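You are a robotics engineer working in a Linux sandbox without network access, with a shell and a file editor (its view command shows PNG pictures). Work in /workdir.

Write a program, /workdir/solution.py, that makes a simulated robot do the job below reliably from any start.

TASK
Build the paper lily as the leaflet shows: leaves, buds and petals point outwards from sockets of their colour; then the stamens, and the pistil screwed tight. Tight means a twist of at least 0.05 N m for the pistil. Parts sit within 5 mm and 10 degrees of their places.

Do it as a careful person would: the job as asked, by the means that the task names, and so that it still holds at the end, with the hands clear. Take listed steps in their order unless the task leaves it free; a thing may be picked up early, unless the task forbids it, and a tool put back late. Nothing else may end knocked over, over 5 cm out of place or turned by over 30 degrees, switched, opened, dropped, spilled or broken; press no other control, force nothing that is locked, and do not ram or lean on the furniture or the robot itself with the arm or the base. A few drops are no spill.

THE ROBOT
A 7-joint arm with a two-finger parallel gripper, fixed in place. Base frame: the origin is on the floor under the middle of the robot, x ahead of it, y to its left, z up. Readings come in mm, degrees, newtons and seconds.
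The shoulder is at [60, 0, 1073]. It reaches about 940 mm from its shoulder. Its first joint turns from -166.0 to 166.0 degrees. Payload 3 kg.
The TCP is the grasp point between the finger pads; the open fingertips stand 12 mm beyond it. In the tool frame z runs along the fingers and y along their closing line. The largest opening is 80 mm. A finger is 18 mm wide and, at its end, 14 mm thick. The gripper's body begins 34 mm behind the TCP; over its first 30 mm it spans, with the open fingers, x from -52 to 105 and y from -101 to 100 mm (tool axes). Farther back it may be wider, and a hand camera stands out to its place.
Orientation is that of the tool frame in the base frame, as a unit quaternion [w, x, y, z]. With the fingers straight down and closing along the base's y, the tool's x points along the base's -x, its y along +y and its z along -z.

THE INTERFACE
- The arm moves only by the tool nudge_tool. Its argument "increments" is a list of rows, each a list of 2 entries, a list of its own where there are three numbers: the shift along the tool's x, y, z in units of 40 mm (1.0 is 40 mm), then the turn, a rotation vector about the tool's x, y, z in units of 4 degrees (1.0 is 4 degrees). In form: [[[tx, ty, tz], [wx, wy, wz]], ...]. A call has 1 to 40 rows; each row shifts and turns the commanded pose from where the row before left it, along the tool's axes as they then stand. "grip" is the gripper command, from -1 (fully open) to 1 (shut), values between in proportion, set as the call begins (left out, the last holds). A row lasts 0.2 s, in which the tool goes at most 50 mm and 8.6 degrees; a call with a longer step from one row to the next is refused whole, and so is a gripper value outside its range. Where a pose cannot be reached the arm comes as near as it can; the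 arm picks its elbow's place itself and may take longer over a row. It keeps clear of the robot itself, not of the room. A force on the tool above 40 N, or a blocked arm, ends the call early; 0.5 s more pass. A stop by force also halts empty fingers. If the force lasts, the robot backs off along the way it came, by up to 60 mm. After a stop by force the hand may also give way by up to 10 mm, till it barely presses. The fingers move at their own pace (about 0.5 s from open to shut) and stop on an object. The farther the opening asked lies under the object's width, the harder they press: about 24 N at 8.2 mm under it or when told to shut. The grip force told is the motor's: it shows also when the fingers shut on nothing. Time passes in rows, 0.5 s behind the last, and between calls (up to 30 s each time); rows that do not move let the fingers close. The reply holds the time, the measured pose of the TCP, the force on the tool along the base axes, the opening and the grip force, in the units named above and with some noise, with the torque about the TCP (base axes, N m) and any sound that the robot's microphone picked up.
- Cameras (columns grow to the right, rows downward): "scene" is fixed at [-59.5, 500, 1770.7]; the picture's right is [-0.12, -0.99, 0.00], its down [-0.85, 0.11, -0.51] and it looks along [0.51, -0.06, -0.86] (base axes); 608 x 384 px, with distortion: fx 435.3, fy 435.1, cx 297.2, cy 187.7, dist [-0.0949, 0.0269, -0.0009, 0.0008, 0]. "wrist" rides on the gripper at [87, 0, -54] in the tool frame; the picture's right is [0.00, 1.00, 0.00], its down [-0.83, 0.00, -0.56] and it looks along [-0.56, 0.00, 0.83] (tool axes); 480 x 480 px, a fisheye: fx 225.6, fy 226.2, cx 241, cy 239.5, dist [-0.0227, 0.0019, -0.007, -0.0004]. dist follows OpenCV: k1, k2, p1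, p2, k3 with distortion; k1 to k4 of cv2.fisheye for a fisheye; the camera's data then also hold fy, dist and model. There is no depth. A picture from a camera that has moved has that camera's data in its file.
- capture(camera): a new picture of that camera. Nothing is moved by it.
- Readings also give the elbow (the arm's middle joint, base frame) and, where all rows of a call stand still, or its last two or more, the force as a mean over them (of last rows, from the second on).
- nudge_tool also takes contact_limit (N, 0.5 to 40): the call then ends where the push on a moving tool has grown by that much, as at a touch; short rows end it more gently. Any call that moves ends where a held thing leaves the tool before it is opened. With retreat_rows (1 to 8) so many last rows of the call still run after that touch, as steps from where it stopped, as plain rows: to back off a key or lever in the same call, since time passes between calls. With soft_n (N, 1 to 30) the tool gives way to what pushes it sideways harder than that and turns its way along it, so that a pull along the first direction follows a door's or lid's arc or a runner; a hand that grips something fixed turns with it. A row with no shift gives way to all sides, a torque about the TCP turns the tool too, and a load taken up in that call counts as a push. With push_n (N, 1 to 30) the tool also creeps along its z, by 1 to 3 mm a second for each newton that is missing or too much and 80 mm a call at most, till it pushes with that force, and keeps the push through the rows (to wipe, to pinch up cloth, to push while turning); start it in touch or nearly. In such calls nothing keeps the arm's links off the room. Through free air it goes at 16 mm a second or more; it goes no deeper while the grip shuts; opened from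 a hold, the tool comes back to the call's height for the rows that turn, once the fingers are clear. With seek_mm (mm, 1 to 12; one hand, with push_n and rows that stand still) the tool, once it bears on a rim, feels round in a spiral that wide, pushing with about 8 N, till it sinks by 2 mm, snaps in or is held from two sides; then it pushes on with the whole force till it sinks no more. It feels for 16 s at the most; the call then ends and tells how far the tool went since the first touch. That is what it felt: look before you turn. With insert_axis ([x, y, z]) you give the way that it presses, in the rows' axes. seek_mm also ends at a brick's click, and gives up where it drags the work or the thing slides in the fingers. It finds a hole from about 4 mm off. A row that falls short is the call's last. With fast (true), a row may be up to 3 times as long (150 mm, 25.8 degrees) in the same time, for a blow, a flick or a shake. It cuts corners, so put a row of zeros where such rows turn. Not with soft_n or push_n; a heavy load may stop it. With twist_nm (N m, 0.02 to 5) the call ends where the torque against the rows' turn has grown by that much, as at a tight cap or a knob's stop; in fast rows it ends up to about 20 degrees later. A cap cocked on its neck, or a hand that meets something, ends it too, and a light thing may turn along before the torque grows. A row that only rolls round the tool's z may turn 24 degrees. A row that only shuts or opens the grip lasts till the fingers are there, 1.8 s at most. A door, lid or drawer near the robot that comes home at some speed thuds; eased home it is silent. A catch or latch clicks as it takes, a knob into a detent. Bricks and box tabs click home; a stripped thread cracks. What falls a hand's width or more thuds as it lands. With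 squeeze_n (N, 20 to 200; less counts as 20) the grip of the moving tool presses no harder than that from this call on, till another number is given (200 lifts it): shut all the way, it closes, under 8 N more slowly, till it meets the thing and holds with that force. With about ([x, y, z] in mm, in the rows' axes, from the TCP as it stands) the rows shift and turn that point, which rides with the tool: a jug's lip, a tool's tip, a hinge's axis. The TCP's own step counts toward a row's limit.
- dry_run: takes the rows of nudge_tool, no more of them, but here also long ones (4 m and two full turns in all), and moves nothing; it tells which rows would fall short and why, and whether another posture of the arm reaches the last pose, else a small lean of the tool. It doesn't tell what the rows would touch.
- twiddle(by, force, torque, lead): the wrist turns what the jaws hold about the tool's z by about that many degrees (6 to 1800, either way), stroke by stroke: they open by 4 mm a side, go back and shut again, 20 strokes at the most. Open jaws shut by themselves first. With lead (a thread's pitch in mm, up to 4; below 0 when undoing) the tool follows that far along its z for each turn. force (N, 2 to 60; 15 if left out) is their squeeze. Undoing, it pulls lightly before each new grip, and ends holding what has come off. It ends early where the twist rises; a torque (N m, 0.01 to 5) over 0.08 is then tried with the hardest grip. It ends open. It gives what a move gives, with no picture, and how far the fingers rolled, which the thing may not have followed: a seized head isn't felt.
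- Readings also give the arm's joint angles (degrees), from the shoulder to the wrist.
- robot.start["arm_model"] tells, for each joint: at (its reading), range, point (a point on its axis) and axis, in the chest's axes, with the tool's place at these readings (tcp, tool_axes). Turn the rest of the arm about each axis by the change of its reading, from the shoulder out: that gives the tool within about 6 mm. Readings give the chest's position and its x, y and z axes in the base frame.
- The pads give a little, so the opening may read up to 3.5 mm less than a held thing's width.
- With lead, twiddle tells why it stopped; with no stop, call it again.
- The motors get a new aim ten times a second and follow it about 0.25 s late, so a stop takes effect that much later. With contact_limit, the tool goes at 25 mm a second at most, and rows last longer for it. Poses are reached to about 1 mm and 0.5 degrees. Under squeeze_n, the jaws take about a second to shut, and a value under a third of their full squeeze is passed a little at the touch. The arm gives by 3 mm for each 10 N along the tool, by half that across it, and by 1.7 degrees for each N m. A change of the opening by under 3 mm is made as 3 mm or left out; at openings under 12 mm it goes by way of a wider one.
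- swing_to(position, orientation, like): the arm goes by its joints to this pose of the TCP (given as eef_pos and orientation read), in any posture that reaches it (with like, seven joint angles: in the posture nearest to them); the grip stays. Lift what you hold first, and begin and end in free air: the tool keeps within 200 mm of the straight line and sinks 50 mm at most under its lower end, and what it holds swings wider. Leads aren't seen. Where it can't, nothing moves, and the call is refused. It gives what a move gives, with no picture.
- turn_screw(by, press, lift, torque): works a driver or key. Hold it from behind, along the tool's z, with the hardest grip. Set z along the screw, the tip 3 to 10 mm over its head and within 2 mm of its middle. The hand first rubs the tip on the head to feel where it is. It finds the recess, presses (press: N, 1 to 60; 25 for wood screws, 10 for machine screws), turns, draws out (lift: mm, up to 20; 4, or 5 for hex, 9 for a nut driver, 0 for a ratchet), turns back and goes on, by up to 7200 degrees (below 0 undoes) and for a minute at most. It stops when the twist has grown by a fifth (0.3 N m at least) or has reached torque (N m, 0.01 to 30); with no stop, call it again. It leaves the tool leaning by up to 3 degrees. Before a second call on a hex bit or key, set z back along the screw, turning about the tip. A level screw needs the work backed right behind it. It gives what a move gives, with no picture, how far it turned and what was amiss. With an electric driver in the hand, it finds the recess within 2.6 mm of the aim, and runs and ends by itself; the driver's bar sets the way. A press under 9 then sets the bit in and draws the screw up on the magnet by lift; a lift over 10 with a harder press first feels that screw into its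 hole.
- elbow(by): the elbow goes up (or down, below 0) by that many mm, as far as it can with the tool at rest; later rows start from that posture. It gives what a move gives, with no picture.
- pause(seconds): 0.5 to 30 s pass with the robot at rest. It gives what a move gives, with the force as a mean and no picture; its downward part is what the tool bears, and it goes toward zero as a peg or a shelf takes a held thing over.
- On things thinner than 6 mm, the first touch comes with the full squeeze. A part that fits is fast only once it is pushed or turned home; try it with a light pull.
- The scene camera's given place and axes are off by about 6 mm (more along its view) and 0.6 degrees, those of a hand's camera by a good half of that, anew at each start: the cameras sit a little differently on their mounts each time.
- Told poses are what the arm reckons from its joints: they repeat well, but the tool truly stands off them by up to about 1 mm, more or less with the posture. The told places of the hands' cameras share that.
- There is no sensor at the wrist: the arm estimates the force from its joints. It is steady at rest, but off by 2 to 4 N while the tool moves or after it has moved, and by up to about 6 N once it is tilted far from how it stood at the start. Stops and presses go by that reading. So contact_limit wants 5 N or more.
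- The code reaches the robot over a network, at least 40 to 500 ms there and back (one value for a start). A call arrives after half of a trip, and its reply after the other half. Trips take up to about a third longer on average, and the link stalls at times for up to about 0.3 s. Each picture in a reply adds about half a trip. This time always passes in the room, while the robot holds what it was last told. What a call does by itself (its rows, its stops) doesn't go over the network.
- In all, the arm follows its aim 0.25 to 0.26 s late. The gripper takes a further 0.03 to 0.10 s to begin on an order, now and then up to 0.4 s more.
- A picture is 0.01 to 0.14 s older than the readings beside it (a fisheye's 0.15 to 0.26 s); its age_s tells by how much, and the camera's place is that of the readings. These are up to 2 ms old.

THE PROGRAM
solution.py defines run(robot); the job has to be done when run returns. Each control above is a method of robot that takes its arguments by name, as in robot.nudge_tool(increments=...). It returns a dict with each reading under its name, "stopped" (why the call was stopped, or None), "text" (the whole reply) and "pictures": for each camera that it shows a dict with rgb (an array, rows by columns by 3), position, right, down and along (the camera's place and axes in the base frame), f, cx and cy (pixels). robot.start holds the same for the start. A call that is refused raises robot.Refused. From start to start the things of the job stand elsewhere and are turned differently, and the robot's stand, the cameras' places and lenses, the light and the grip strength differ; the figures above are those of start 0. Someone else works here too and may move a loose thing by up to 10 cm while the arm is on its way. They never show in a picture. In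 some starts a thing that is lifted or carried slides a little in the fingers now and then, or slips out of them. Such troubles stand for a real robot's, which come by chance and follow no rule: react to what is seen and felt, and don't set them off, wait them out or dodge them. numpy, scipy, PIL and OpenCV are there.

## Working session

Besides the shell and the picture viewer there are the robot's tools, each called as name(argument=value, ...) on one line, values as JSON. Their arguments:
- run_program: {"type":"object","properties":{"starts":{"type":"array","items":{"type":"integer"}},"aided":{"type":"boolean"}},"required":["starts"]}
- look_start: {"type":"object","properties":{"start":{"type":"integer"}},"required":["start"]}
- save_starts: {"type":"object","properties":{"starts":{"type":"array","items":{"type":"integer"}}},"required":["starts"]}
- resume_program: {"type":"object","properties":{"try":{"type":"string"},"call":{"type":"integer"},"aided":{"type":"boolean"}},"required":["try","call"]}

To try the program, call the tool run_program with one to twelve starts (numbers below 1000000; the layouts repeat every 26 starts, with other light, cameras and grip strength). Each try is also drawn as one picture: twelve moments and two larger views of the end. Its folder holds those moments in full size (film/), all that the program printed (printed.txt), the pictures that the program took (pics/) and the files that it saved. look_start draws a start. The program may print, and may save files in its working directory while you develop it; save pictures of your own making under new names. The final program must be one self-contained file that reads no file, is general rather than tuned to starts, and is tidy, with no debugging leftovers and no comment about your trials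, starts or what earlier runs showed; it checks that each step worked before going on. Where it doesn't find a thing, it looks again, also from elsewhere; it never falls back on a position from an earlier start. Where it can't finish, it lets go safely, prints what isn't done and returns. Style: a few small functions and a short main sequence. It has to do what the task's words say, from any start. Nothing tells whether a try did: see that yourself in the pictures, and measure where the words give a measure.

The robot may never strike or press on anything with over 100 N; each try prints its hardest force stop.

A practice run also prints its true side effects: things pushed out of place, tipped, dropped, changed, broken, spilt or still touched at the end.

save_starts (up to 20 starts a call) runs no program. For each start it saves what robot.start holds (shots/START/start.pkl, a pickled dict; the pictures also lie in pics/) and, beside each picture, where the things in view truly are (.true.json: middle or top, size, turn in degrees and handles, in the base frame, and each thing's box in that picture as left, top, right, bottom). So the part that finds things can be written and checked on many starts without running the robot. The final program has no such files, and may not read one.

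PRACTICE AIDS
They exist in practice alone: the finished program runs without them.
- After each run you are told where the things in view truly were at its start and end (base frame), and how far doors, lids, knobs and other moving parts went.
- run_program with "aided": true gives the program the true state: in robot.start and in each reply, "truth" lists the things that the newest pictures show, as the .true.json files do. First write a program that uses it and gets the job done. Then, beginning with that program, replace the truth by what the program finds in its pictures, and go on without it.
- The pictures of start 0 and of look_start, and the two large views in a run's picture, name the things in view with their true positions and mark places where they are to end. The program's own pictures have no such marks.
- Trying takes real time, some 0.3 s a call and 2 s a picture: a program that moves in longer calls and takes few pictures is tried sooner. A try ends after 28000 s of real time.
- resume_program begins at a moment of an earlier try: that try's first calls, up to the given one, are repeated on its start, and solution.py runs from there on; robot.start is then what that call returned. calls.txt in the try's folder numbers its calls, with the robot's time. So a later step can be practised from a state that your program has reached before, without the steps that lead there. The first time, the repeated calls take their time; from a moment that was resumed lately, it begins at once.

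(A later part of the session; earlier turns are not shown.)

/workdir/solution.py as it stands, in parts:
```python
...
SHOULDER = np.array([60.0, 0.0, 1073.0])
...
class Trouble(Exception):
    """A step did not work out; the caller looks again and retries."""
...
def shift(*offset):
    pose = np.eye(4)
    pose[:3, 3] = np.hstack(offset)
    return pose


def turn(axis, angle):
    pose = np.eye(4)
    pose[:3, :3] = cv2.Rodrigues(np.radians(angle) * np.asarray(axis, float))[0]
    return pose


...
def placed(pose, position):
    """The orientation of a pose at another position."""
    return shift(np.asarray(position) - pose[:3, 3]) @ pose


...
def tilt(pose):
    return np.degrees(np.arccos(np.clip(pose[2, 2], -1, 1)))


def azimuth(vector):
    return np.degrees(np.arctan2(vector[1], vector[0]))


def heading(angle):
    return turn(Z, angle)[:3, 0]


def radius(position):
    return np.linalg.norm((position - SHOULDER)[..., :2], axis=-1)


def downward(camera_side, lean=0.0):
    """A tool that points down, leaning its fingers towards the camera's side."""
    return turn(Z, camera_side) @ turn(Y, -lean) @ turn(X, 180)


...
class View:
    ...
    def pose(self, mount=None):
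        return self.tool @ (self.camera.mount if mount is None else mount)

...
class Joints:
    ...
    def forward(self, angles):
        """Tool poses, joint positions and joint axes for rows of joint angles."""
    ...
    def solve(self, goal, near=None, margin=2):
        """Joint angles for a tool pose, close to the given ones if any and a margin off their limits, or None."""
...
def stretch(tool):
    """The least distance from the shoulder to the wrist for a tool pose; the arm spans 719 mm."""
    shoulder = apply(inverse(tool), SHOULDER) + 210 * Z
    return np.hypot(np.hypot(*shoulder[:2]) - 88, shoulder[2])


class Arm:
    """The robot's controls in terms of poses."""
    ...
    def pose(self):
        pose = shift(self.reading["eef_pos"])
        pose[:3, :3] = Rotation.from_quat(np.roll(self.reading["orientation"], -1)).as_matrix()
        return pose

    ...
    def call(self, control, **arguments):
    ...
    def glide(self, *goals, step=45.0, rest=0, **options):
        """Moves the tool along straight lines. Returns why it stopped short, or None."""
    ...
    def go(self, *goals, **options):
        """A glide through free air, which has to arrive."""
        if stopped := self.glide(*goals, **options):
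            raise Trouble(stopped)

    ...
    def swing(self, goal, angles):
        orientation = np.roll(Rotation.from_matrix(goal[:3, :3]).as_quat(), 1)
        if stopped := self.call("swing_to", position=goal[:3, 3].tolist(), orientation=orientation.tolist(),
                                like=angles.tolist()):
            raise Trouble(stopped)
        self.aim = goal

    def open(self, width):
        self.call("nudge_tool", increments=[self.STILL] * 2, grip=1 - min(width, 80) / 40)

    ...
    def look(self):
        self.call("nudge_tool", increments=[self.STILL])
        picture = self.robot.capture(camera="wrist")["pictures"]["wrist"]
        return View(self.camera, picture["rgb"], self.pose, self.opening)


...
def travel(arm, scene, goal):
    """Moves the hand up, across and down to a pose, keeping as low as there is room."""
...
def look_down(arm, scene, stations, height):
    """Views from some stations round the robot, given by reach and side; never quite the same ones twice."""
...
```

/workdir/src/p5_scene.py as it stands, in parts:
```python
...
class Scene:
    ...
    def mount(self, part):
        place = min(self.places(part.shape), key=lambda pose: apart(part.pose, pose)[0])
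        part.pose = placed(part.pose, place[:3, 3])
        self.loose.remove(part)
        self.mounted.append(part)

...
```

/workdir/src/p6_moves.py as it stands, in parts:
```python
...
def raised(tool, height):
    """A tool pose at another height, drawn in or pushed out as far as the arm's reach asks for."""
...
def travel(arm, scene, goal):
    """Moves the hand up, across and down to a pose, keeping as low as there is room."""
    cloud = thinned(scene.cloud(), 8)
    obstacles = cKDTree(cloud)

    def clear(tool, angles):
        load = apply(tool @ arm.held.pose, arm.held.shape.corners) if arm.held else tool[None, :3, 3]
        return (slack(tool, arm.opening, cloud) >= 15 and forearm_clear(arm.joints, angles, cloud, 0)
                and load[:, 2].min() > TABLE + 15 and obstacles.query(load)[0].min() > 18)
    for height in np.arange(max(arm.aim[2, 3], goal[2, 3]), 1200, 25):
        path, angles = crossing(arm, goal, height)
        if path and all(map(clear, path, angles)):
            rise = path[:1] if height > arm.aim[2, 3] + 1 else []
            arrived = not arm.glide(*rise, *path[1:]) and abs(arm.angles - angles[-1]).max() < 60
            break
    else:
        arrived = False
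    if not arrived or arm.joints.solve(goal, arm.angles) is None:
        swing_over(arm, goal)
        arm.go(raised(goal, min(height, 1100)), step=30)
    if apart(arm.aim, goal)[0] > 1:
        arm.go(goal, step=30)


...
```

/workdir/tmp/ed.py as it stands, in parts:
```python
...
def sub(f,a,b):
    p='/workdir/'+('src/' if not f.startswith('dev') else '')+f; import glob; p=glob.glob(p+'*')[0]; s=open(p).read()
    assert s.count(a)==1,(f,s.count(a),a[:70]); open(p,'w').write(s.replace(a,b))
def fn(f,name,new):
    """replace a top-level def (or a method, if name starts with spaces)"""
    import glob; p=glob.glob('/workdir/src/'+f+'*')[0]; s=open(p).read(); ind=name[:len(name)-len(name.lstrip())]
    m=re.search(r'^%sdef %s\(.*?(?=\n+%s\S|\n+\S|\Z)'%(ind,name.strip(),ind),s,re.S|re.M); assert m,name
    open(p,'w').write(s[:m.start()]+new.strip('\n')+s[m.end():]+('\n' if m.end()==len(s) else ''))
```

```bash
cd /workdir && ./mk final >/dev/null && cat >> solution.py <<'E'

def run(robot):
    np.set_printoptions(precision=1, suppress=True, linewidth=150)
    arm = Arm(robot)
    def plain():
        side = azimuth(arm.aim[:3, 3] - SHOULDER)
        p = placed(downward(side), SHOULDER + 500 * heading(side) + 30 * Z)
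        try:
            arm.swing(p, arm.joints.solve(p)); print('plain ok', arm.angles); return True
        except Trouble as t: print('plain refused', t, arm.joints.solve(p))
    if plain(): return
    for i in range(3):
        r = arm.call('elbow', by=150); print(r, arm.angles, arm.pose[:3, 3], arm.reading['elbow'], arm.reading['text'][-200:])
    plain()
E
```

```text
(no output)
```

resume_program(try="057_start144", call=1079)

```text
start 144: the program crashed; ended at 1514 s after 0 calls; force stops 0; side effects: lily inner is still touched; picture: runs/060_start144/film.png
truly, at the start (base frame, mm): flower stand middle [289.0, 523.0, 809.0], turned -35.0 degrees; paper leaf middle [82.0, 495.0, 745.0], turned 42.0 degrees; paper leaf middle [-115.0, 657.0, 751.0], turned -46.0 degrees; paper leaf middle [41.0, 590.0, 767.0], turned 48.0 degrees; paper bud middle [456.0, 195.0, 773.0], turned 45.0 degrees; paper bud middle [355.0, 358.0, 747.0], turned 29.0 degrees; pink petal middle [18.0, 814.0, 745.0], turned 165.0 degrees; pink petal middle [203.0, 739.0, 745.0], turned -22.0 degrees; pink petal middle [166.0, 392.0, 745.0], turned 172.0 degrees; red petal middle [337.0, 657.0, 746.0], turned 121.0 degrees; red petal middle [596.0, 78.0, 746.0], turned -101.0 degrees; red petal middle [429.0, 486.0, 746.0], turned 40.0 degrees; stamen ring middle [603.0, 373.0, 766.0], turned 26.0 degrees; pistil middle [417.0, 226.0, 783.0], turned -135.0 degrees; peg board middle [460.0, 247.0, 750.0], turned -45.0 degrees; leaflet middle [475.0, 773.0, 873.0], turned -39.0 degrees
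truly, at the end (base frame, mm): flower stand middle [288.0, 521.0, 809.0], turned -34.0 degrees; paper leaf middle [345.0, 605.0, 780.0], turned 56.0 degrees; paper leaf middle [188.0, 528.0, 780.0], turned 176.0 degrees; paper leaf middle [333.0, 431.0, 780.0], turned -64.0 degrees; paper bud middle [377.0, 516.0, 786.0], turned -4.0 degrees; paper bud middle [249.0, 601.0, 786.0], turned 116.0 degrees; pink petal middle [318.0, 461.0, 852.0], turned -64.0 degrees; pink petal middle [221.0, 526.0, 852.0], turned 176.0 degrees; pink petal middle [326.0, 577.0, 852.0], turned 56.0 degrees; red petal middle [252.0, 470.0, 865.0], turned -124.0 degrees; red petal middle [496.0, 158.0, 1132.0], turned 43.0 degrees; red petal middle [351.0, 517.0, 865.0], turned -4.0 degrees; stamen ring middle [603.0, 373.0, 766.0], turned 26.0 degrees; pistil middle [415.0, 227.0, 783.0], turned -135.0 degrees; peg board middle [458.0, 248.0, 750.0], turned -44.0 degrees
Traceback (most recent call last):
  File "solution.py", line 2035, in run
    arm = Arm(robot)
  File "solution.py", line 777, in __init__
    self.camera = Camera(robot.start["pictures"]["wrist"], self.pose)
                         ~~~~~~~~~~~~~~~~~~~~~~~^^^^^^^^^
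KeyError: 'wrist'
```

```bash
cd /workdir && python3 - <<'E'
s=open('solution.py').read()
i=s.rindex("    arm = Arm(robot)")
s=s[:i]+"    robot.start['pictures'] = robot.capture(camera='wrist')['pictures']\n"+s[i:]
open('solution.py','w').write(s)
E
```

```text
(no output)
```

resume_program(try="057_start144", call=1079)

```text
start 144: the program ran to its end; ended at 1519 s after 2 calls; force stops 0; side effects: lily inner is still touched; picture: runs/061_start144/film.png
truly, at the start (base frame, mm): flower stand middle [289.0, 523.0, 809.0], turned -35.0 degrees; paper leaf middle [82.0, 495.0, 745.0], turned 42.0 degrees; paper leaf middle [-115.0, 657.0, 751.0], turned -46.0 degrees; paper leaf middle [41.0, 590.0, 767.0], turned 48.0 degrees; paper bud middle [456.0, 195.0, 773.0], turned 45.0 degrees; paper bud middle [355.0, 358.0, 747.0], turned 29.0 degrees; pink petal middle [18.0, 814.0, 745.0], turned 165.0 degrees; pink petal middle [203.0, 739.0, 745.0], turned -22.0 degrees; pink petal middle [166.0, 392.0, 745.0], turned 172.0 degrees; red petal middle [337.0, 657.0, 746.0], turned 121.0 degrees; red petal middle [596.0, 78.0, 746.0], turned -101.0 degrees; red petal middle [429.0, 486.0, 746.0], turned 40.0 degrees; stamen ring middle [603.0, 373.0, 766.0], turned 26.0 degrees; pistil middle [417.0, 226.0, 783.0], turned -135.0 degrees; peg board middle [460.0, 247.0, 750.0], turned -45.0 degrees; leaflet middle [475.0, 773.0, 873.0], turned -39.0 degrees
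truly, at the end (base frame, mm): flower stand middle [288.0, 521.0, 809.0], turned -34.0 degrees; paper leaf middle [345.0, 605.0, 780.0], turned 56.0 degrees; paper leaf middle [188.0, 528.0, 780.0], turned 176.0 degrees; paper leaf middle [333.0, 431.0, 780.0], turned -64.0 degrees; paper bud middle [377.0, 516.0, 786.0], turned -4.0 degrees; paper bud middle [249.0, 601.0, 786.0], turned 116.0 degrees; pink petal middle [318.0, 461.0, 852.0], turned -64.0 degrees; pink petal middle [221.0, 526.0, 852.0], turned 176.0 degrees; pink petal middle [326.0, 577.0, 852.0], turned 56.0 degrees; red petal middle [252.0, 470.0, 865.0], turned -124.0 degrees; red petal middle [493.0, 123.0, 1106.0], turned -165.0 degrees; red petal middle [351.0, 517.0, 865.0], turned -4.0 degrees; stamen ring middle [603.0, 373.0, 766.0], turned 26.0 degrees; pistil middle [415.0, 227.0, 783.0], turned -135.0 degrees; peg board middle [458.0, 248.0, 750.0], turned -44.0 degrees
plain ok [  13.1   -9.5    3.2  124.6    0.7   64.9 -180.3]
```

resume_program(try="057_start144", call=1081)

```text
start 144: the program ran to its end; ended at 1525 s after 6 calls; force stops 0; side effects: lily inner is still touched; picture: runs/062_start144/film.png
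truly, at the start (base frame, mm): flower stand middle [289.0, 523.0, 809.0], turned -35.0 degrees; paper leaf middle [82.0, 495.0, 745.0], turned 42.0 degrees; paper leaf middle [-115.0, 657.0, 751.0], turned -46.0 degrees; paper leaf middle [41.0, 590.0, 767.0], turned 48.0 degrees; paper bud middle [456.0, 195.0, 773.0], turned 45.0 degrees; paper bud middle [355.0, 358.0, 747.0], turned 29.0 degrees; pink petal middle [18.0, 814.0, 745.0], turned 165.0 degrees; pink petal middle [203.0, 739.0, 745.0], turned -22.0 degrees; pink petal middle [166.0, 392.0, 745.0], turned 172.0 degrees; red petal middle [337.0, 657.0, 746.0], turned 121.0 degrees; red petal middle [596.0, 78.0, 746.0], turned -101.0 degrees; red petal middle [429.0, 486.0, 746.0], turned 40.0 degrees; stamen ring middle [603.0, 373.0, 766.0], turned 26.0 degrees; pistil middle [417.0, 226.0, 783.0], turned -135.0 degrees; peg board middle [460.0, 247.0, 750.0], turned -45.0 degrees; leaflet middle [475.0, 773.0, 873.0], turned -39.0 degrees
truly, at the end (base frame, mm): flower stand middle [288.0, 521.0, 809.0], turned -34.0 degrees; paper leaf middle [345.0, 605.0, 780.0], turned 56.0 degrees; paper leaf middle [188.0, 528.0, 780.0], turned 176.0 degrees; paper leaf middle [333.0, 431.0, 780.0], turned -64.0 degrees; paper bud middle [377.0, 516.0, 786.0], turned -4.0 degrees; paper bud middle [249.0, 601.0, 786.0], turned 116.0 degrees; pink petal middle [318.0, 461.0, 852.0], turned -64.0 degrees; pink petal middle [221.0, 526.0, 852.0], turned 176.0 degrees; pink petal middle [326.0, 577.0, 852.0], turned 56.0 degrees; red petal middle [252.0, 470.0, 865.0], turned -124.0 degrees; red petal middle [550.0, 56.0, 1103.0], turned 154.0 degrees; red petal middle [351.0, 517.0, 865.0], turned -4.0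 degrees; stamen ring middle [603.0, 373.0, 766.0], turned 26.0 degrees; pistil middle [415.0, 227.0, 783.0], turned -135.0 degrees; peg board middle [458.0, 248.0, 750.0], turned -44.0 degrees
plain refused it found no way there; nothing moved [   4.2   -9.5    0.2  124.7    0.    64.9 -180. ]
None [ -88.2   22.6  100.4  116.5  -23.8   69.3 -133.8] [ 598.    40.8 1100.3] [144.1, -105.0, 1370.0] e: 23.6
joint angles: [-88.2, 22.6, 100.4, 116.5, -23.8, 69.3, -133.8]
elbow: [144.1, -105.0, 1370.0]
chest position: [0.2, 0.1, 1073.2]
chest axes: [[1.0, 0.0, 0.0], [0.0, 1.0, 0.0], [0.0, 0.0, 1.0]]
None [ -96.4   12.2  104.7  117.2  -12.8   66.3 -141.8] [ 598.1   40.9 1100.5] [134.2, -55.1, 1386.1] .8, 66.3, -141.8]
elbow: [134.2, -55.1, 1386.1]
out of reach, approached as far as the arm can: row 1
chest position: [0.2, 0.1, 1073.2]
chest axes: [[1.0, 0.0, 0.0], [0.0, 1.0, 0.0], [0.0, 0.0, 1.0]]
None [-116.5    5.2  122.2  117.4   -4.8   65.2 -147.8] [ 598.2   41.  1100. ] [129.0, -16.9, 1392.1] .8, 65.2, -147.8]
elbow: [129.0, -16.9, 1392.1]
out of reach, approached as far as the arm can: row 1
chest position: [0.2, 0.1, 1073.2]
chest axes: [[1.0, 0.0, 0.0], [0.0, 1.0, 0.0], [0.0, 0.0, 1.0]]
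plain refused it found no way there; nothing moved [   4.2   -9.5    0.2  124.7    0.    64.9 -180. ]
```

```bash
cd /workdir && grep -l "no way there" runs/*/log.txt | wc -l; ls runs/*/log.txt | wc -l; grep -h "no way there" runs/05*/log.txt | wc -l;  grep -h "swing_to" runs/05*/log.txt | wc -l; grep -H -B3 -A3 "no way there" runs/05[2-6]*/log.txt | cut -c6-190 | head -50; grep -h "TROUBLE" runs/0[45]*/log.txt | sed 's/^c[0-9]* *//' | cut -c1-50 | sed 's/[0-9.]\+/N/g' | sort | uniq -c | sort -rn | head -30
```

```text
29
160
12
163
052_start117/log.txt-c939      take_hold -> held-plan -0.0 -0.1 -0.3 -0.2 -2.6 0.4
052_start117/log.txt-c939      insert stand(482.4 224.0 849.0 -80.7 0.1 -0.0) gap 5.8
052_start117/log.txt-c940        swing_over 
052_start117/log.txt:c942          TROUBLE it found no way there; nothing moved
052_start117/log.txt:c943          TROUBLE it found no way there; nothing moved
052_start117/log.txt-c943  free_hand 
052_start117/log.txt-c944    lay table1(69.3 519.6 754.1 107.4 20.0 -0.0)
052_start117/log.txt-c948      f238 fit_held pink petal v 187 q 0.95 (0.95 0.96) d 0.2 -0.1 0.1 -0.1 -1.2 0.3

052_start119/log.txt-c819      take_hold -> held-plan -0.3 -0.1 0.1 1.1 -1.6 -0.8
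052_start119/log.txt-c819      insert holde(420.3 -242.5 763.3 135.1 0.0 0.0) gap 4.7
052_start119/log.txt-c821        swing_over 
052_start119/log.txt:c823          TROUBLE it found no way there; nothing moved
052_start119/log.txt:c824          TROUBLE it found no way there; nothing moved
052_start119/log.txt-c824  free_hand 
052_start119/log.txt-c825    lay table4(608.6 -87.9 754.0 56.5 10.5 -27.1)
052_start119/log.txt-c826      TROUBLE the red petal slipped out of the fingers

055_start139/log.txt-c668        push op14 at -2.9 2.3 -9.1 dir 0 n18 lean 46 z 62 st706 exp 465.5 732.8 754.1 -97.4 19.8 0.7 r796
055_start139/log.txt-c675        lay table2(544.0 194.1 740.0 148.3 0.0 0.0)
055_start139/log.txt-c677          swing_over 
055_start139/log.txt:c679            TROUBLE it found no way there; nothing moved
055_start139/log.txt-c680            swing_to {} op 14.9 g21 F 1.1 -0.9 -0.1 
055_start139/log.txt-c681            swing_to {} op 14.9 g21 F 1.5 0.6 -0.1 
055_start139/log.txt-c685          f172 fit_held pistil v 143 q 0.95 (0.95 0.96) d -0.1 0.1 0.1 -0.1 0.0 -0.3

056_start156/log.txt-c970        SHORT 5.6 162.7 -0.6 39.1 -68.4 -110.9 z 141.9 F -0.1 1.2 -0.7 st 618 [ 22  76 -36  28  23  92   9] clock: 1647.2|eef_pos: [814.6, 121.8, 881.9]|orienta
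056_start156/log.txt-c970        swing_over 
056_start156/log.txt-c972          SHORT 58.2 9.3 -184.7 0.1 -0.1 0.0 z 175.3 F 0.6 0.7 0.0 st 703 [ 21  73 -34  26  21  95   9] clock: 1650.0|eef_pos: [813.6, 121.3, 915.3]|orientation
056_start156/log.txt:c973          TROUBLE it found no way there; nothing moved
056_start156/log.txt-c974          swing_to {} op 17.5 g23 F 1.1 -2.1 -0.3 
056_start156/log.txt-c975          swing_to {} op 17.5 g23 F 4.3 -1.4 -0.3 
056_start156/log.txt-c979        f265 fit_held red petal v 211 q 0.93 (0.93 0.92) d -0.1 0.0 -0.1 -0.7 0.6 -0.3

056_start157/log.txt-c1091      insert stand(310.2 391.3 852.7 63.2 -0.0 -0.0) gap 0.0
056_start157/log.txt-c1092        swing_over 
056_start157/log.txt-c1094          SHORT -0.8 -0.2 -94.5 -0.1 0.2 -0.1 z 265.5 F 0.2 -1.6 -1.2 st 442 [ 164   30 -109  138   34   57   59] clock: 1890.2|eef_pos: [308.9, 391.3, 1005.5]
056_start157/log.txt:c1095          TROUBLE it found no way there; nothing moved
056_start157/log.txt-c1096          swing_to {} op 45.0 g17 F 0.5 -3.5 -0.8 
056_start157/log.txt-c1097          swing_to {} op 45.0 g17 F 0.6 -1.9 0.1 
056_start157/log.txt-c1100        f277 fit_held stamen ring v 221 q 0.86 (0.86 0.89) d 0.8 -4.0 1.0 4.5 0.4 0.3

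056_start157/log.txt-c1139      insert stand(310.2 391.0 867.7 -56.8 0.0 0.0) gap 0.0
056_start157/log.txt-c1140        swing_over 
056_start157/log.txt-c1142          SHORT 1.0 1.0 -81.6 -0.0 -0.1 -0.0 z 278.4 F 0.5 -2.7 -0.4 st 445 [ 164   31 -110  136   34   60   59] clock: 1978.9|eef_pos: [311.5, 392.0, 1018.4]|
056_start157/log.txt:c1143          TROUBLE it found no way there; nothing moved
056_start157/log.txt:c1144          TROUBLE it found no way there; nothing moved
056_start157/log.txt-c1144  free_hand 
056_start157/log.txt-c1146    SHORT -0.1 0.2 -28.1 0.1 -0.0 -0.0 z 280.0 F 1.0 -1.8 -0.4 st 421 [ 164   31 -110  136   34   60   59] clock: 1981.7|eef_pos: [311.5, 392.1, 1020.0]|orient
056_start157/log.txt-c1146    lay table5(660.0 54.1 740.0 149.1 0.0 0.0)
     54 TROUBLE it found no way there; nothing moved
     36 TROUBLE the red petal is not where it was
     33 TROUBLE the red petal slipped out of the fingers
     32 TROUBLE the pink petal lies where the hand cannot 
     30 TROUBLE the red petal lies where the hand cannot g
     25 TROUBLE the leaf slipped out of the fingers
     24 TROUBLE the fingers meet something on the way to t
     23 TROUBLE the pink petal slipped out of the fingers
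     22 TROUBLE the stand is not where it was
     22 TROUBLE the pink petal is not where it was
     21 TROUBLE the fingers missed the pistil
     20 TROUBLE the bud is not where it was
     19 TROUBLE the leaf is not where it was
     19 TROUBLE no leaf is to be seen
     13 TROUBLE the red petal sits badly in the fingers
     13 TROUBLE the holder is not where it was
     13 TROUBLE the bud slipped out of the fingers
     11 TROUBLE no free way for the hand
     10 TROUBLE the stand is not to be seen
     10 TROUBLE the pistil lies where the hand cannot get 
      9 TROUBLE the stamen ring is not where it was
      9 TROUBLE the fingers missed the red petal
      9 TROUBLE no bud is to be seen
      8 TROUBLE the stamen ring lies where the hand cannot
      8 TROUBLE the place is out of reach
      8 TROUBLE the fingers missed the leaf
      8 TROUBLE the arm fell short
      7 TROUBLE the pistil is not where it was
      6 TROUBLE the stamen ring slipped out of the fingers
      6 TROUBLE the pistil slipped out of the fingers
```

```bash
cd /workdir && cat > tmp/e.py <<'E'
from ed import *
fn('p6_moves.py','swing_over','''def swing_high(arm, goal, angles, halvings=3):
    """Swings to a posture high over a tool pose; in two stages, if it cannot be done at once."""
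    try:
        arm.swing(raised(goal, 1100), angles)
    except Trouble:
        if not halvings:
            raise
        between = (arm.angles + angles) / 2
        swing_high(arm, arm.joints.forward(between[None])[0][0], between, halvings - 1)
        swing_high(arm, goal, angles, halvings - 1)


def swing_over(arm, goal):
    """Changes the arm's posture high over the table; by way of a plain one, if need be."""
    angles = arm.joints.solve(goal)
    if angles is None:
        raise Trouble("the place is out of reach")
    arm.glide(raised(arm.aim, max(arm.aim[2, 3], 950)), raised(arm.aim, 1100))
    try:
        swing_high(arm, goal, angles)
    except Trouble:
        side = azimuth(arm.aim[:3, 3] - SHOULDER)
        plain = placed(downward(side), SHOULDER + 500 * heading(side))
        swing_high(arm, plain, arm.joints.solve(plain))
        swing_high(arm, goal, angles)
''')
sub('p6_moves.py',"    for height in np.arange(max(arm.aim[2, 3], goal[2, 3]), 1200, 25):","    for height in np.arange(min(max(arm.aim[2, 3], goal[2, 3]), 1190), 1200, 25):")
E
cat tmp/ed.py; cd tmp && python3 e.py && cd .. && ./mk final && cat >> solution.py <<'E'

def run(robot):
    np.set_printoptions(precision=0, suppress=True, linewidth=150)
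    arm = Arm(robot); rng = np.random.default_rng(1); J = arm.joints
    log = []; sw = Arm.swing
    def s(self, g, a):
        try: sw(self, g, a); log.append('ok(z%d t%d r%d)' % (self.pose[2, 3], 180 - tilt(self.pose), radius(self.pose[:3, 3])))
        except Trouble as t: log.append('X' + ('' if 'no way' in str(t) else str(t)[:50])); raise
    Arm.swing = s
    for i in range(70):
        while True:
            side = rng.uniform(-10, 100)
            g = placed(downward(rng.uniform(0, 360), rng.uniform(-20, 50)) @ turn(X, rng.uniform(-30, 30)), SHOULDER + rng.uniform(350, 650) * heading(side) + 27 * Z)
            a = J.solve(g)
            if a is not None and i % 2 == 0:
                d = rng.uniform(-130, 130); a = J.solve(g, a + np.array([-d, 30, d, 0, 0, 0, 0]))
            if a is not None and stretch(g) < 700: break
        log.clear(); a0 = arm.angles
        try: swing_high(arm, g, a); r = 'done'
        except Trouble as t: r = 'FAILED'
        if len(log) > 1: print(i, r, a0, a, 'err %d' % abs(arm.angles - a).max(), *log)
E
```

```text
import re,sys
def sub(f,a,b):
    p='/workdir/'+('src/' if not f.startswith('dev') else '')+f; import glob; p=glob.glob(p+'*')[0]; s=open(p).read()
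    assert s.count(a)==1,(f,s.count(a),a[:70]); open(p,'w').write(s.replace(a,b))
def fn(f,name,new):
    """replace a top-level def (or a method, if name starts with spaces)"""
    import glob; p=glob.glob('/workdir/src/'+f+'*')[0]; s=open(p).read(); ind=name[:len(name)-len(name.lstrip())]
    m=re.search(r'^%sdef %s\(.*?(?=\n+%s\S|\n+\S|\Z)'%(ind,name.strip(),ind),s,re.S|re.M); assert m,name
    open(p,'w').write(s[:m.start()]+new.strip('\n')+s[m.end():]+('\n' if m.end()==len(s) else ''))
2043 solution.py
```

run_program(starts=[144])

```text
start 144: the program ran to its end; ended at 303 s after 91 calls; force stops 0; side effects: none; picture: runs/063_start144/film.png
truly, at the start (base frame, mm): flower stand middle [289.0, 523.0, 809.0], turned -35.0 degrees; paper leaf middle [82.0, 495.0, 745.0], turned 42.0 degrees; paper leaf middle [-115.0, 657.0, 751.0], turned -46.0 degrees; paper leaf middle [41.0, 590.0, 767.0], turned 48.0 degrees; paper bud middle [456.0, 195.0, 773.0], turned 45.0 degrees; paper bud middle [355.0, 358.0, 747.0], turned 29.0 degrees; pink petal middle [18.0, 814.0, 745.0], turned 165.0 degrees; pink petal middle [203.0, 739.0, 745.0], turned -22.0 degrees; pink petal middle [166.0, 392.0, 745.0], turned 172.0 degrees; red petal middle [337.0, 657.0, 746.0], turned 121.0 degrees; red petal middle [596.0, 78.0, 746.0], turned -101.0 degrees; red petal middle [429.0, 486.0, 746.0], turned 40.0 degrees; stamen ring middle [603.0, 373.0, 766.0], turned 26.0 degrees; pistil middle [417.0, 226.0, 783.0], turned -135.0 degrees; peg board middle [460.0, 247.0, 750.0], turned -45.0 degrees; leaflet middle [475.0, 773.0, 873.0], turned -39.0 degrees
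truly, at the end (base frame, mm): flower stand middle [289.0, 523.0, 809.0], turned -35.0 degrees; paper leaf middle [82.0, 495.0, 745.0], turned 42.0 degrees; paper leaf middle [-115.0, 657.0, 751.0], turned -46.0 degrees; paper leaf middle [41.0, 590.0, 767.0], turned 48.0 degrees; paper bud middle [456.0, 195.0, 773.0], turned 45.0 degrees; paper bud middle [355.0, 358.0, 747.0], turned 29.0 degrees; pink petal middle [18.0, 814.0, 745.0], turned 165.0 degrees; pink petal middle [203.0, 739.0, 745.0], turned -22.0 degrees; pink petal middle [166.0, 392.0, 745.0], turned 172.0 degrees; red petal middle [337.0, 657.0, 746.0], turned 121.0 degrees; red petal middle [596.0, 78.0, 746.0], turned -101.0 degrees; red petal middle [429.0, 486.0, 746.0], turned 40.0 degrees; stamen ring middle [603.0, 373.0, 766.0], turned 26.0 degrees; pistil middle [417.0, 226.0, 783.0], turned -135.0 degrees; peg board middle [460.0, 247.0, 750.0], turned -45.0 degrees
22 FAILED [ 32.   3. -10. 110.  23.  83.  46.] [ 162.   76. -116.  121.   61.  110.  -48.] err 34 X ok(z1100 t42 r446) X ok(z1100 t32 r448) X X
34 FAILED [ 78.   5.  -2. 107.  15. 102.  34.] [ 162.   66. -110.  121.   48.   87. -153.] err 57 X ok(z1100 t44 r441) X ok(z1099 t31 r463) X X
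42 FAILED [ 39. -12.   2. 138. -71.  25. -73.] [ 162.   36. -103.  115.   44.  106. -114.] err 22 X ok(z1099 t28 r477) X ok(z1100 t34 r434) X ok(z1100 t34 r436) X
56 FAILED [ -7. -10.   1. 123.   5.  87.  33.] [ 160.   74. -126.  156.   48.   63. -163.] err 64 X ok(z1099 t43 r315) X ok(z1099 t49 r281) X X
```

```bash
cd /workdir && ./mk final && cat >> solution.py <<'E'

def run(robot):
    np.set_printoptions(precision=0, suppress=True, linewidth=150)
    robot.start['pictures'] = robot.capture(camera='wrist')['pictures']
    arm = Arm(robot); rng = np.random.default_rng(1); J = arm.joints
    log = []; sw = Arm.swing
    def s(self, g, a):
        try: sw(self, g, a); log.append('ok')
        except Trouble as t: log.append('X' + ('' if 'no way' in str(t) else str(t)[:50])); raise
    Arm.swing = s
    weird = [arm.angles, np.array([160, 31, -110, 136, 34, 60, 59.]), np.array([-90, 44, 113, 123, -12, 88, -9.])]
    for i in range(24):
        while True:
            side = rng.uniform(-10, 100)
            g = placed(downward(rng.uniform(0, 360), rng.uniform(-20, 50)) @ turn(X, rng.uniform(-30, 30)), SHOULDER + rng.uniform(350, 650) * heading(side) - 200 * Z)
            if J.solve(g) is not None and stretch(g) < 700: break
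        log.clear(); a0 = arm.angles
        try: swing_over(arm, g); r = 'done'
        except Trouble as t: r = 'FAILED'
        print(i, r, a0, 'err %d' % abs(arm.angles - J.solve(g)).max(), *log)
        w = weird[(i + 1) % 3]
        with suppress(Trouble): swing_high(arm, J.forward(w[None])[0][0], w, 4)
E
```

```text
2043 solution.py
```

resume_program(try="057_start144", call=1081)

```text
start 144: the program ran to its end; ended at 1853 s after 218 calls; force stops 0; side effects: lily inner is still touched; picture: runs/064_start144/film.png
truly, at the start (base frame, mm): flower stand middle [289.0, 523.0, 809.0], turned -35.0 degrees; paper leaf middle [82.0, 495.0, 745.0], turned 42.0 degrees; paper leaf middle [-115.0, 657.0, 751.0], turned -46.0 degrees; paper leaf middle [41.0, 590.0, 767.0], turned 48.0 degrees; paper bud middle [456.0, 195.0, 773.0], turned 45.0 degrees; paper bud middle [355.0, 358.0, 747.0], turned 29.0 degrees; pink petal middle [18.0, 814.0, 745.0], turned 165.0 degrees; pink petal middle [203.0, 739.0, 745.0], turned -22.0 degrees; pink petal middle [166.0, 392.0, 745.0], turned 172.0 degrees; red petal middle [337.0, 657.0, 746.0], turned 121.0 degrees; red petal middle [596.0, 78.0, 746.0], turned -101.0 degrees; red petal middle [429.0, 486.0, 746.0], turned 40.0 degrees; stamen ring middle [603.0, 373.0, 766.0], turned 26.0 degrees; pistil middle [417.0, 226.0, 783.0], turned -135.0 degrees; peg board middle [460.0, 247.0, 750.0], turned -45.0 degrees; leaflet middle [475.0, 773.0, 873.0], turned -39.0 degrees
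truly, at the end (base frame, mm): flower stand middle [288.0, 521.0, 809.0], turned -34.0 degrees; paper leaf middle [345.0, 605.0, 780.0], turned 56.0 degrees; paper leaf middle [188.0, 528.0, 780.0], turned 176.0 degrees; paper leaf middle [333.0, 431.0, 780.0], turned -64.0 degrees; paper bud middle [377.0, 516.0, 786.0], turned -4.0 degrees; paper bud middle [249.0, 601.0, 786.0], turned 116.0 degrees; pink petal middle [318.0, 461.0, 852.0], turned -64.0 degrees; pink petal middle [221.0, 526.0, 852.0], turned 176.0 degrees; pink petal middle [326.0, 577.0, 852.0], turned 56.0 degrees; red petal middle [252.0, 470.0, 865.0], turned -124.0 degrees; red petal middle [552.0, 62.0, 1101.0], turned 156.0 degrees; red petal middle [351.0, 517.0, 865.0], turned -4.0 degrees; stamen ring middle [603.0, 373.0, 766.0], turned 26.0 degrees; pistil middle [415.0, 227.0, 783.0], turned -135.0 degrees; peg board middle [458.0, 248.0, 750.0], turned -44.0 degrees
0 done [ -72.   67.  108.  112.  -62.   97. -110.] err 36 X X ok ok ok
1 done [112. -11. -55. 119.   4.  86.  79.] err 41 ok
2 done [-89.  45. 110. 126. -14.  85. -10.] err 33 X X ok ok ok
3 done [ -73.   64.  108.  112.  -60.   95. -111.] err 33 ok
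4 done [115. -10. -57. 118.   2.  88.  74.] err 62 ok
5 done [-89.  45. 110. 126. -14.  85.  -9.] err 26 ok
6 done [ -73.   65.  108.  112.  -60.   95. -111.] err 247 ok
7 done [121. -15. -61. 121.   6.  94.  78.] err 35 ok
8 done [-23.  -3.  63. 115.   2. 108. -54.] err 26 ok
9 done [ -73.   64.  108.  112.  -60.   95. -111.] err 20 ok
10 done [ 150.   37. -109.  120.   36.   85.   55.] err 40 X X ok ok ok
11 done [-89.  45. 110. 126. -14.  85.  -9.] err 74 X X ok ok ok
12 done [ -73.   65.  108.  112.  -60.   95. -110.] err 32 X ok ok
13 done [112. -10. -59. 118.  -3.  84.  59.] err 23 ok
14 done [-89.  45. 110. 126. -14.  85.  -9.] err 25 ok
15 done [ -73.   64.  108.  112.  -60.   94. -111.] err 18 ok
16 done [ 152.   36. -112.  123.   31.   80.   47.] err 33 ok
17 done [-89.  45. 111. 126. -14.  84.  -9.] err 33 X X ok X ok X ok ok
18 done [ -73.   65.  108.  112.  -60.   95. -111.] err 29 X X ok ok ok
19 done [112.  -9. -52. 118.   3.  89.  74.] err 40 ok
20 done [-89.  45. 110. 126. -14.  85. -10.] err 18 ok
21 done [ -73.   64.  108.  112.  -60.   95. -111.] err 26 X X ok ok ok
22 done [122. -12. -63. 118.  -0.  88.  89.] err 28 ok
23 done [-89.  45. 110. 126. -14.  85. -10.] err 31 X X ok ok ok
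```

```bash
cd /workdir && ./mk && cat >> solution.py <<'E'

def _run(robot):
    _S['start'] = robot.start; _S['scenes'] = []
    arm = Arm(robot); scene = Scene(arm.joints)
    look_down(arm, scene, [(450, -60), (450, 0), (450, 60)], 1170)
    sides = np.linspace(95, -15, 5)
    look_down(arm, scene, [*product([510], sides), *product([710], sides[::-1])], 1060)
    for spot in ([392, 348, 809], [344, 524, 745], [436, 155, 751], [481, 479, 766], [781, 216, 746], [156, 781, 745], [517, 173, 783]):
        spot = np.array(spot, float); side = azimuth(spot - SHOULDER)
        for h in (200, 110):
            tool = downward(side + 180, 15)
            tool = placed(tool, spot + (h + 50 * (spot[2] > 800)) * Z - tool[:3, :3] @ arm.camera.mount[:3, 3] * (1, 1, 1) - 40 * heading(side))
            with suppress(Trouble):
                arm.go(raised(arm.aim, 1000)); travel(arm, scene, raised(tool, 1000)); arm.go(shift(0, 0, max(0, 800 - tool[2, 3])) @ tool); arm.look()
    arm.call('pause', seconds=10); arm.look()
E
sed -n 1,60p src/p5_scene.py; sed -n 368,403p src/p2_vision.py
```

```text
2149 solution.py


# ---------------------------------------------------------------- what is known of the table

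class Scene:
    def __init__(self, joints):
        self.joints, self.stand = joints, None
        self.inland = None  # a map of how far each spot is within the table's edge
        self.furniture, self.loose, self.mounted = [], [], []

    @property
    def boards(self):
        return [thing for thing in self.furniture if thing.shape is BOARD]

    @property
    def top(self):
        return self.inland > 0

    @property
    def bare(self):
        """The table as a map, with what may jut out over its edge and without the leaflet."""
        return (self.inland >= -30) & ~footprint(self.furniture[0].skin, 5)

    def off_flower(self, points):
        return np.linalg.norm((points - self.stand.pose[:3, 3])[..., :2], axis=-1)

    def haul(self, part, pose):
        """The cost of carrying a part to a pose: far, or over the flower, where it must not fall."""
        way = np.linspace(part.middle, apply(pose, part.shape.middle))
        return np.linalg.norm(way[-1] - way[0]) / 700 + 3 * (self.off_flower(way).min() < 150 and len(self.mounted) > 4)

    def things(self, *without):
        every = [self.stand, *self.furniture, *self.loose, *self.mounted]
        return [thing for thing in every if thing and thing not in without]

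    def cloud(self, *without):
        return np.vstack([np.zeros(3)] + [thing.skin for thing in self.things(*without)])

    def missing(self, shape):
        return len(SEATS[shape]) - sum(part.shape is shape for part in self.mounted)

    def spare(self, shape):
        return [part for part in self.loose if part.shape is shape]

    def flower(self):
        """The stand and what is mounted on it, as one shape."""
        groups = [(colour, [apply(inverse(self.stand.pose) @ thing.pose, piece) for piece in pieces])
                  for thing in (self.stand, *self.mounted) for colour, pieces in thing.shape.layers]
        return Shape("flower", *sorted(groups, key=lambda group: np.vstack(group[1])[:, 2].mean()))

    def move_stand(self, pose):
        change = pose @ inverse(self.stand.pose)
        for thing in (self.stand, *self.mounted):
            thing.pose = change @ thing.pose

    def move_board(self, board, pose):
        back = inverse(board.pose)
        for thing in self.furniture:
            if (abs(apply(back, thing.middle)) < 110).all():
                thing.pose = pose @ back @ thing.pose

def find_holders(views, board):
    """The empty wooden sockets on a board, by their dark holes."""
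    dark = plan_view(views, 20, "dark")[0]
    contrast = (dark - ndimage.median_filter(dark, 7)) * footprint(board.skin, -14)
    peaks = (contrast == ndimage.maximum_filter(contrast, 7)) & (contrast > 0.22)
    fits = [refine(HOLDER, placed(board.pose, spot + (TABLE + 24.1) * Z), nearest(views, spot + TABLE * Z),
                   (3, 3, 0.5, 0.01, 0.01, 0.01), (3, 2, 1.5)) for spot in FLOOR_PLAN[peaks]]
    return [Thing(HOLDER, pose) for pose, quality in fits if quality > 0.24]


def find_parts(shape, count, views, area, heights, known):
    """Up to so many more parts of one shape, with their marks at about these heights within an area of the map."""
    _, colour, size, _ = MARKS[shape]
    votes = np.array([ndimage.gaussian_filter(plan_view(views, height, colour)[0] * area, size / CELL)
                      for height in heights])
    fits = []
    for _ in range(count + 4):
        level, *cell = peak(votes)
        if votes[level][tuple(cell)] < 0.08 or sum(quality > 0.75 for _, quality in fits) == count:
            break
        spot = FLOOR_PLAN[tuple(cell)] + (TABLE + heights[level]) * Z
        pose, quality = search(shape, spot, nearest(views, spot))
        votes[:, footprint(spot[None], 2 * size + 8)] = 0
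        if quality > 0.25:
            fits.append((pose, quality))
        if quality > 0.5:
            votes[:, footprint(apply(pose, shape.corners), 8)] = 0
    parts = []
    for pose, _ in sorted(fits, key=lambda fit: -fit[1]):
        found = Thing(shape, pose)
        if len(parts) < count and all(np.linalg.norm(found.middle - part.middle) > 20 for part in parts + known):
            parts.append(found)
    for view, part in product(views, parts):
        view.blot(view.unexplained, shape.pieces, part.pose)
    return parts
```

run_program(starts=[146])

```text
start 146: the program ran to its end; ended at 156 s after 114 calls; force stops 0; side effects: none; picture: runs/065_start146/film.png
truly, at the start (base frame, mm): flower stand middle [392.0, 348.0, 809.0], turned -133.0 degrees; paper leaf middle [1.0, 598.0, 751.0], turned 40.0 degrees; paper leaf middle [-15.0, 745.0, 745.0], turned 52.0 degrees; paper leaf middle [299.0, 586.0, 745.0], turned 47.0 degrees; paper bud middle [639.0, 63.0, 750.0], turned -167.0 degrees; paper bud middle [436.0, 155.0, 751.0], turned -58.0 degrees; pink petal middle [156.0, 781.0, 745.0], turned -49.0 degrees; pink petal middle [292.0, 664.0, 745.0], turned -136.0 degrees; pink petal middle [344.0, 524.0, 745.0], turned 54.0 degrees; red petal middle [781.0, 216.0, 746.0], turned 138.0 degrees; red petal middle [563.0, 314.0, 750.0], turned -118.0 degrees; red petal middle [261.0, 304.0, 746.0], turned 124.0 degrees; stamen ring middle [481.0, 479.0, 766.0], turned 160.0 degrees; pistil middle [517.0, 173.0, 783.0], turned -134.0 degrees; peg board middle [559.0, 195.0, 750.0], turned -44.0 degrees
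truly, at the end (base frame, mm): flower stand middle [392.0, 348.0, 809.0], turned -133.0 degrees; paper leaf middle [1.0, 598.0, 751.0], turned 40.0 degrees; paper leaf middle [-15.0, 745.0, 745.0], turned 52.0 degrees; paper leaf middle [299.0, 586.0, 745.0], turned 47.0 degrees; paper bud middle [639.0, 63.0, 750.0], turned -167.0 degrees; paper bud middle [436.0, 155.0, 751.0], turned -58.0 degrees; pink petal middle [156.0, 781.0, 745.0], turned -49.0 degrees; pink petal middle [292.0, 664.0, 745.0], turned -136.0 degrees; pink petal middle [344.0, 524.0, 745.0], turned 54.0 degrees; red petal middle [781.0, 216.0, 746.0], turned 138.0 degrees; red petal middle [563.0, 314.0, 750.0], turned -118.0 degrees; red petal middle [261.0, 304.0, 746.0], turned 124.0 degrees; stamen ring middle [481.0, 479.0, 766.0], turned 160.0 degrees; pistil middle [517.0, 173.0, 783.0], turned -134.0 degrees; peg board middle [559.0, 195.0, 750.0], turned -44.0 degrees
mounted 0 calls 114 cpu 1 MB 163 troubles 4
```

```bash
cd /workdir && ls runs/065_start146/pics/*_wrist.png | wc -l; S=260 C=6 ./py dev/show.py 065_start146 v3 v4 v5 v6 v7 v8 v9 v10 v11 v12 v13 v14 v15 v16 v17 v18 v19 v20 v21 v22 v23
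```

```text
25
```

View /workdir/tmp/a.png

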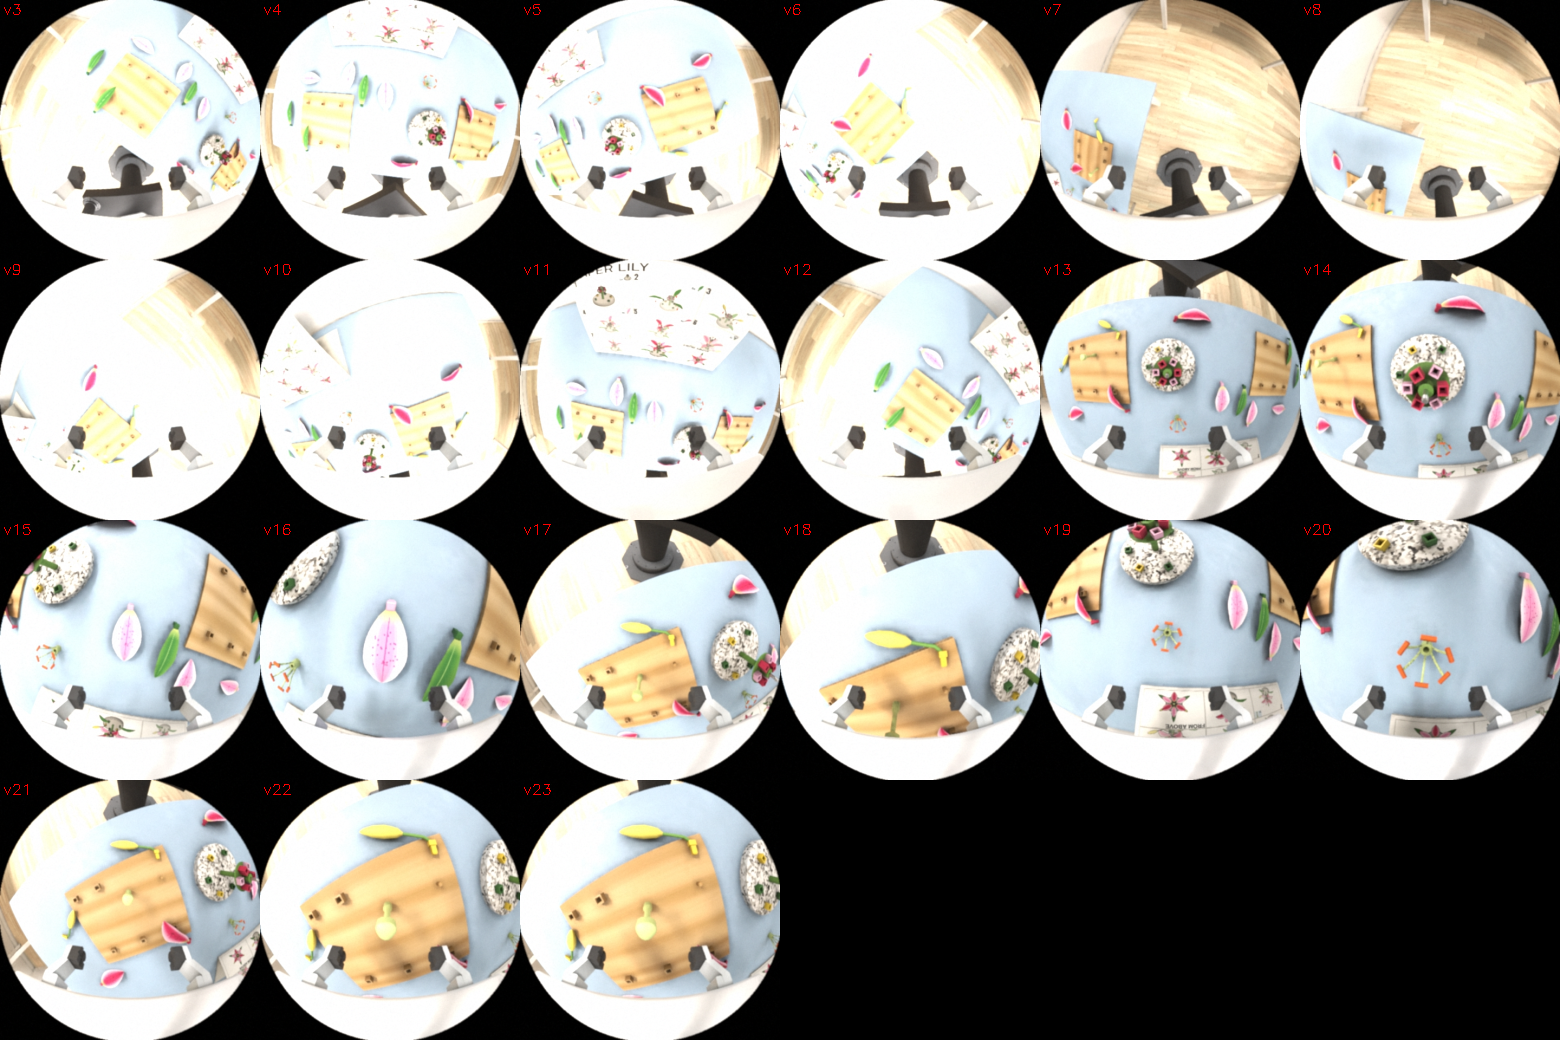

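```bash
cd /workdir && ./mk && cat >> solution.py <<'E'

def _run(robot):
    _S['start'] = robot.start; _S['scenes'] = []
    arm = Arm(robot); scene = Scene(arm.joints)
    for side, reach, z in ((12, 600, 1060), (45, 600, 1060), (12, 600, 900)):
        for swivel, lean in ((-8, 25), (-8, 0), (-8, 50), (90, 15), (180, 15), (180, -10)):
            tool = downward(side + swivel, lean)
            tool = placed(tool, np.r_[SHOULDER[:2], z + 50] + reach * heading(side) - tool[:3, :3] @ arm.camera.mount[:3, 3])
            with suppress(Trouble):
                travel(arm, scene, tool)
            v = arm.look(); print(side, z, swivel, lean, '%.2f' % (v.image.min(-1) > 245)[40:330, 100:380].mean(), end='; ')
        print()
E
```

```text
2149 solution.py
```

run_program(starts=[146])

```text
start 146: the program ran to its end; ended at 148 s after 76 calls; force stops 0; side effects: none; picture: runs/066_start146/film.png
truly, at the start (base frame, mm): flower stand middle [392.0, 348.0, 809.0], turned -133.0 degrees; paper leaf middle [1.0, 598.0, 751.0], turned 40.0 degrees; paper leaf middle [-15.0, 745.0, 745.0], turned 52.0 degrees; paper leaf middle [299.0, 586.0, 745.0], turned 47.0 degrees; paper bud middle [639.0, 63.0, 750.0], turned -167.0 degrees; paper bud middle [436.0, 155.0, 751.0], turned -58.0 degrees; pink petal middle [156.0, 781.0, 745.0], turned -49.0 degrees; pink petal middle [292.0, 664.0, 745.0], turned -136.0 degrees; pink petal middle [344.0, 524.0, 745.0], turned 54.0 degrees; red petal middle [781.0, 216.0, 746.0], turned 138.0 degrees; red petal middle [563.0, 314.0, 750.0], turned -118.0 degrees; red petal middle [261.0, 304.0, 746.0], turned 124.0 degrees; stamen ring middle [481.0, 479.0, 766.0], turned 160.0 degrees; pistil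 middle [517.0, 173.0, 783.0], turned -134.0 degrees; peg board middle [559.0, 195.0, 750.0], turned -44.0 degrees
truly, at the end (base frame, mm): flower stand middle [392.0, 348.0, 809.0], turned -133.0 degrees; paper leaf middle [299.0, 586.0, 745.0], turned 47.0 degrees; paper bud middle [639.0, 63.0, 750.0], turned -167.0 degrees; paper bud middle [436.0, 155.0, 751.0], turned -58.0 degrees; pink petal middle [156.0, 781.0, 745.0], turned -49.0 degrees; pink petal middle [292.0, 664.0, 745.0], turned -136.0 degrees; pink petal middle [344.0, 524.0, 745.0], turned 54.0 degrees; red petal middle [781.0, 216.0, 746.0], turned 138.0 degrees; red petal middle [563.0, 314.0, 750.0], turned -118.0 degrees; red petal middle [261.0, 304.0, 746.0], turned 124.0 degrees; stamen ring middle [481.0, 479.0, 766.0], turned 160.0 degrees; pistil middle [517.0, 173.0, 783.0], turned -134.0 degrees; peg board middle [559.0, 195.0, 750.0], turned -44.0 degrees
12 1060 -8 25 0.68; 12 1060 -8 0 0.66; 12 1060 -8 50 0.15; 12 1060 90 15 0.61; 12 1060 180 15 0.25; 12 1060 180 -10 0.76; 
45 1060 -8 25 0.80; 45 1060 -8 0 0.70; 45 1060 -8 50 0.35; 45 1060 90 15 0.76; 45 1060 180 15 0.09; 45 1060 180 -10 0.53; 
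12 900 -8 25 0.56; 12 900 -8 0 0.49; 12 900 -8 50 0.04; 12 900 90 15 0.32; 12 900 180 15 0.30; 12 900 180 -10 0.70; 
mounted 0 calls 76 cpu 1 MB 115 troubles 0
```

```bash
cd /workdir && S=250 C=6 ./py dev/show.py 066_start146 $(for i in $(seq 0 17); do echo v$i; done)
```

```text
(no output)
```

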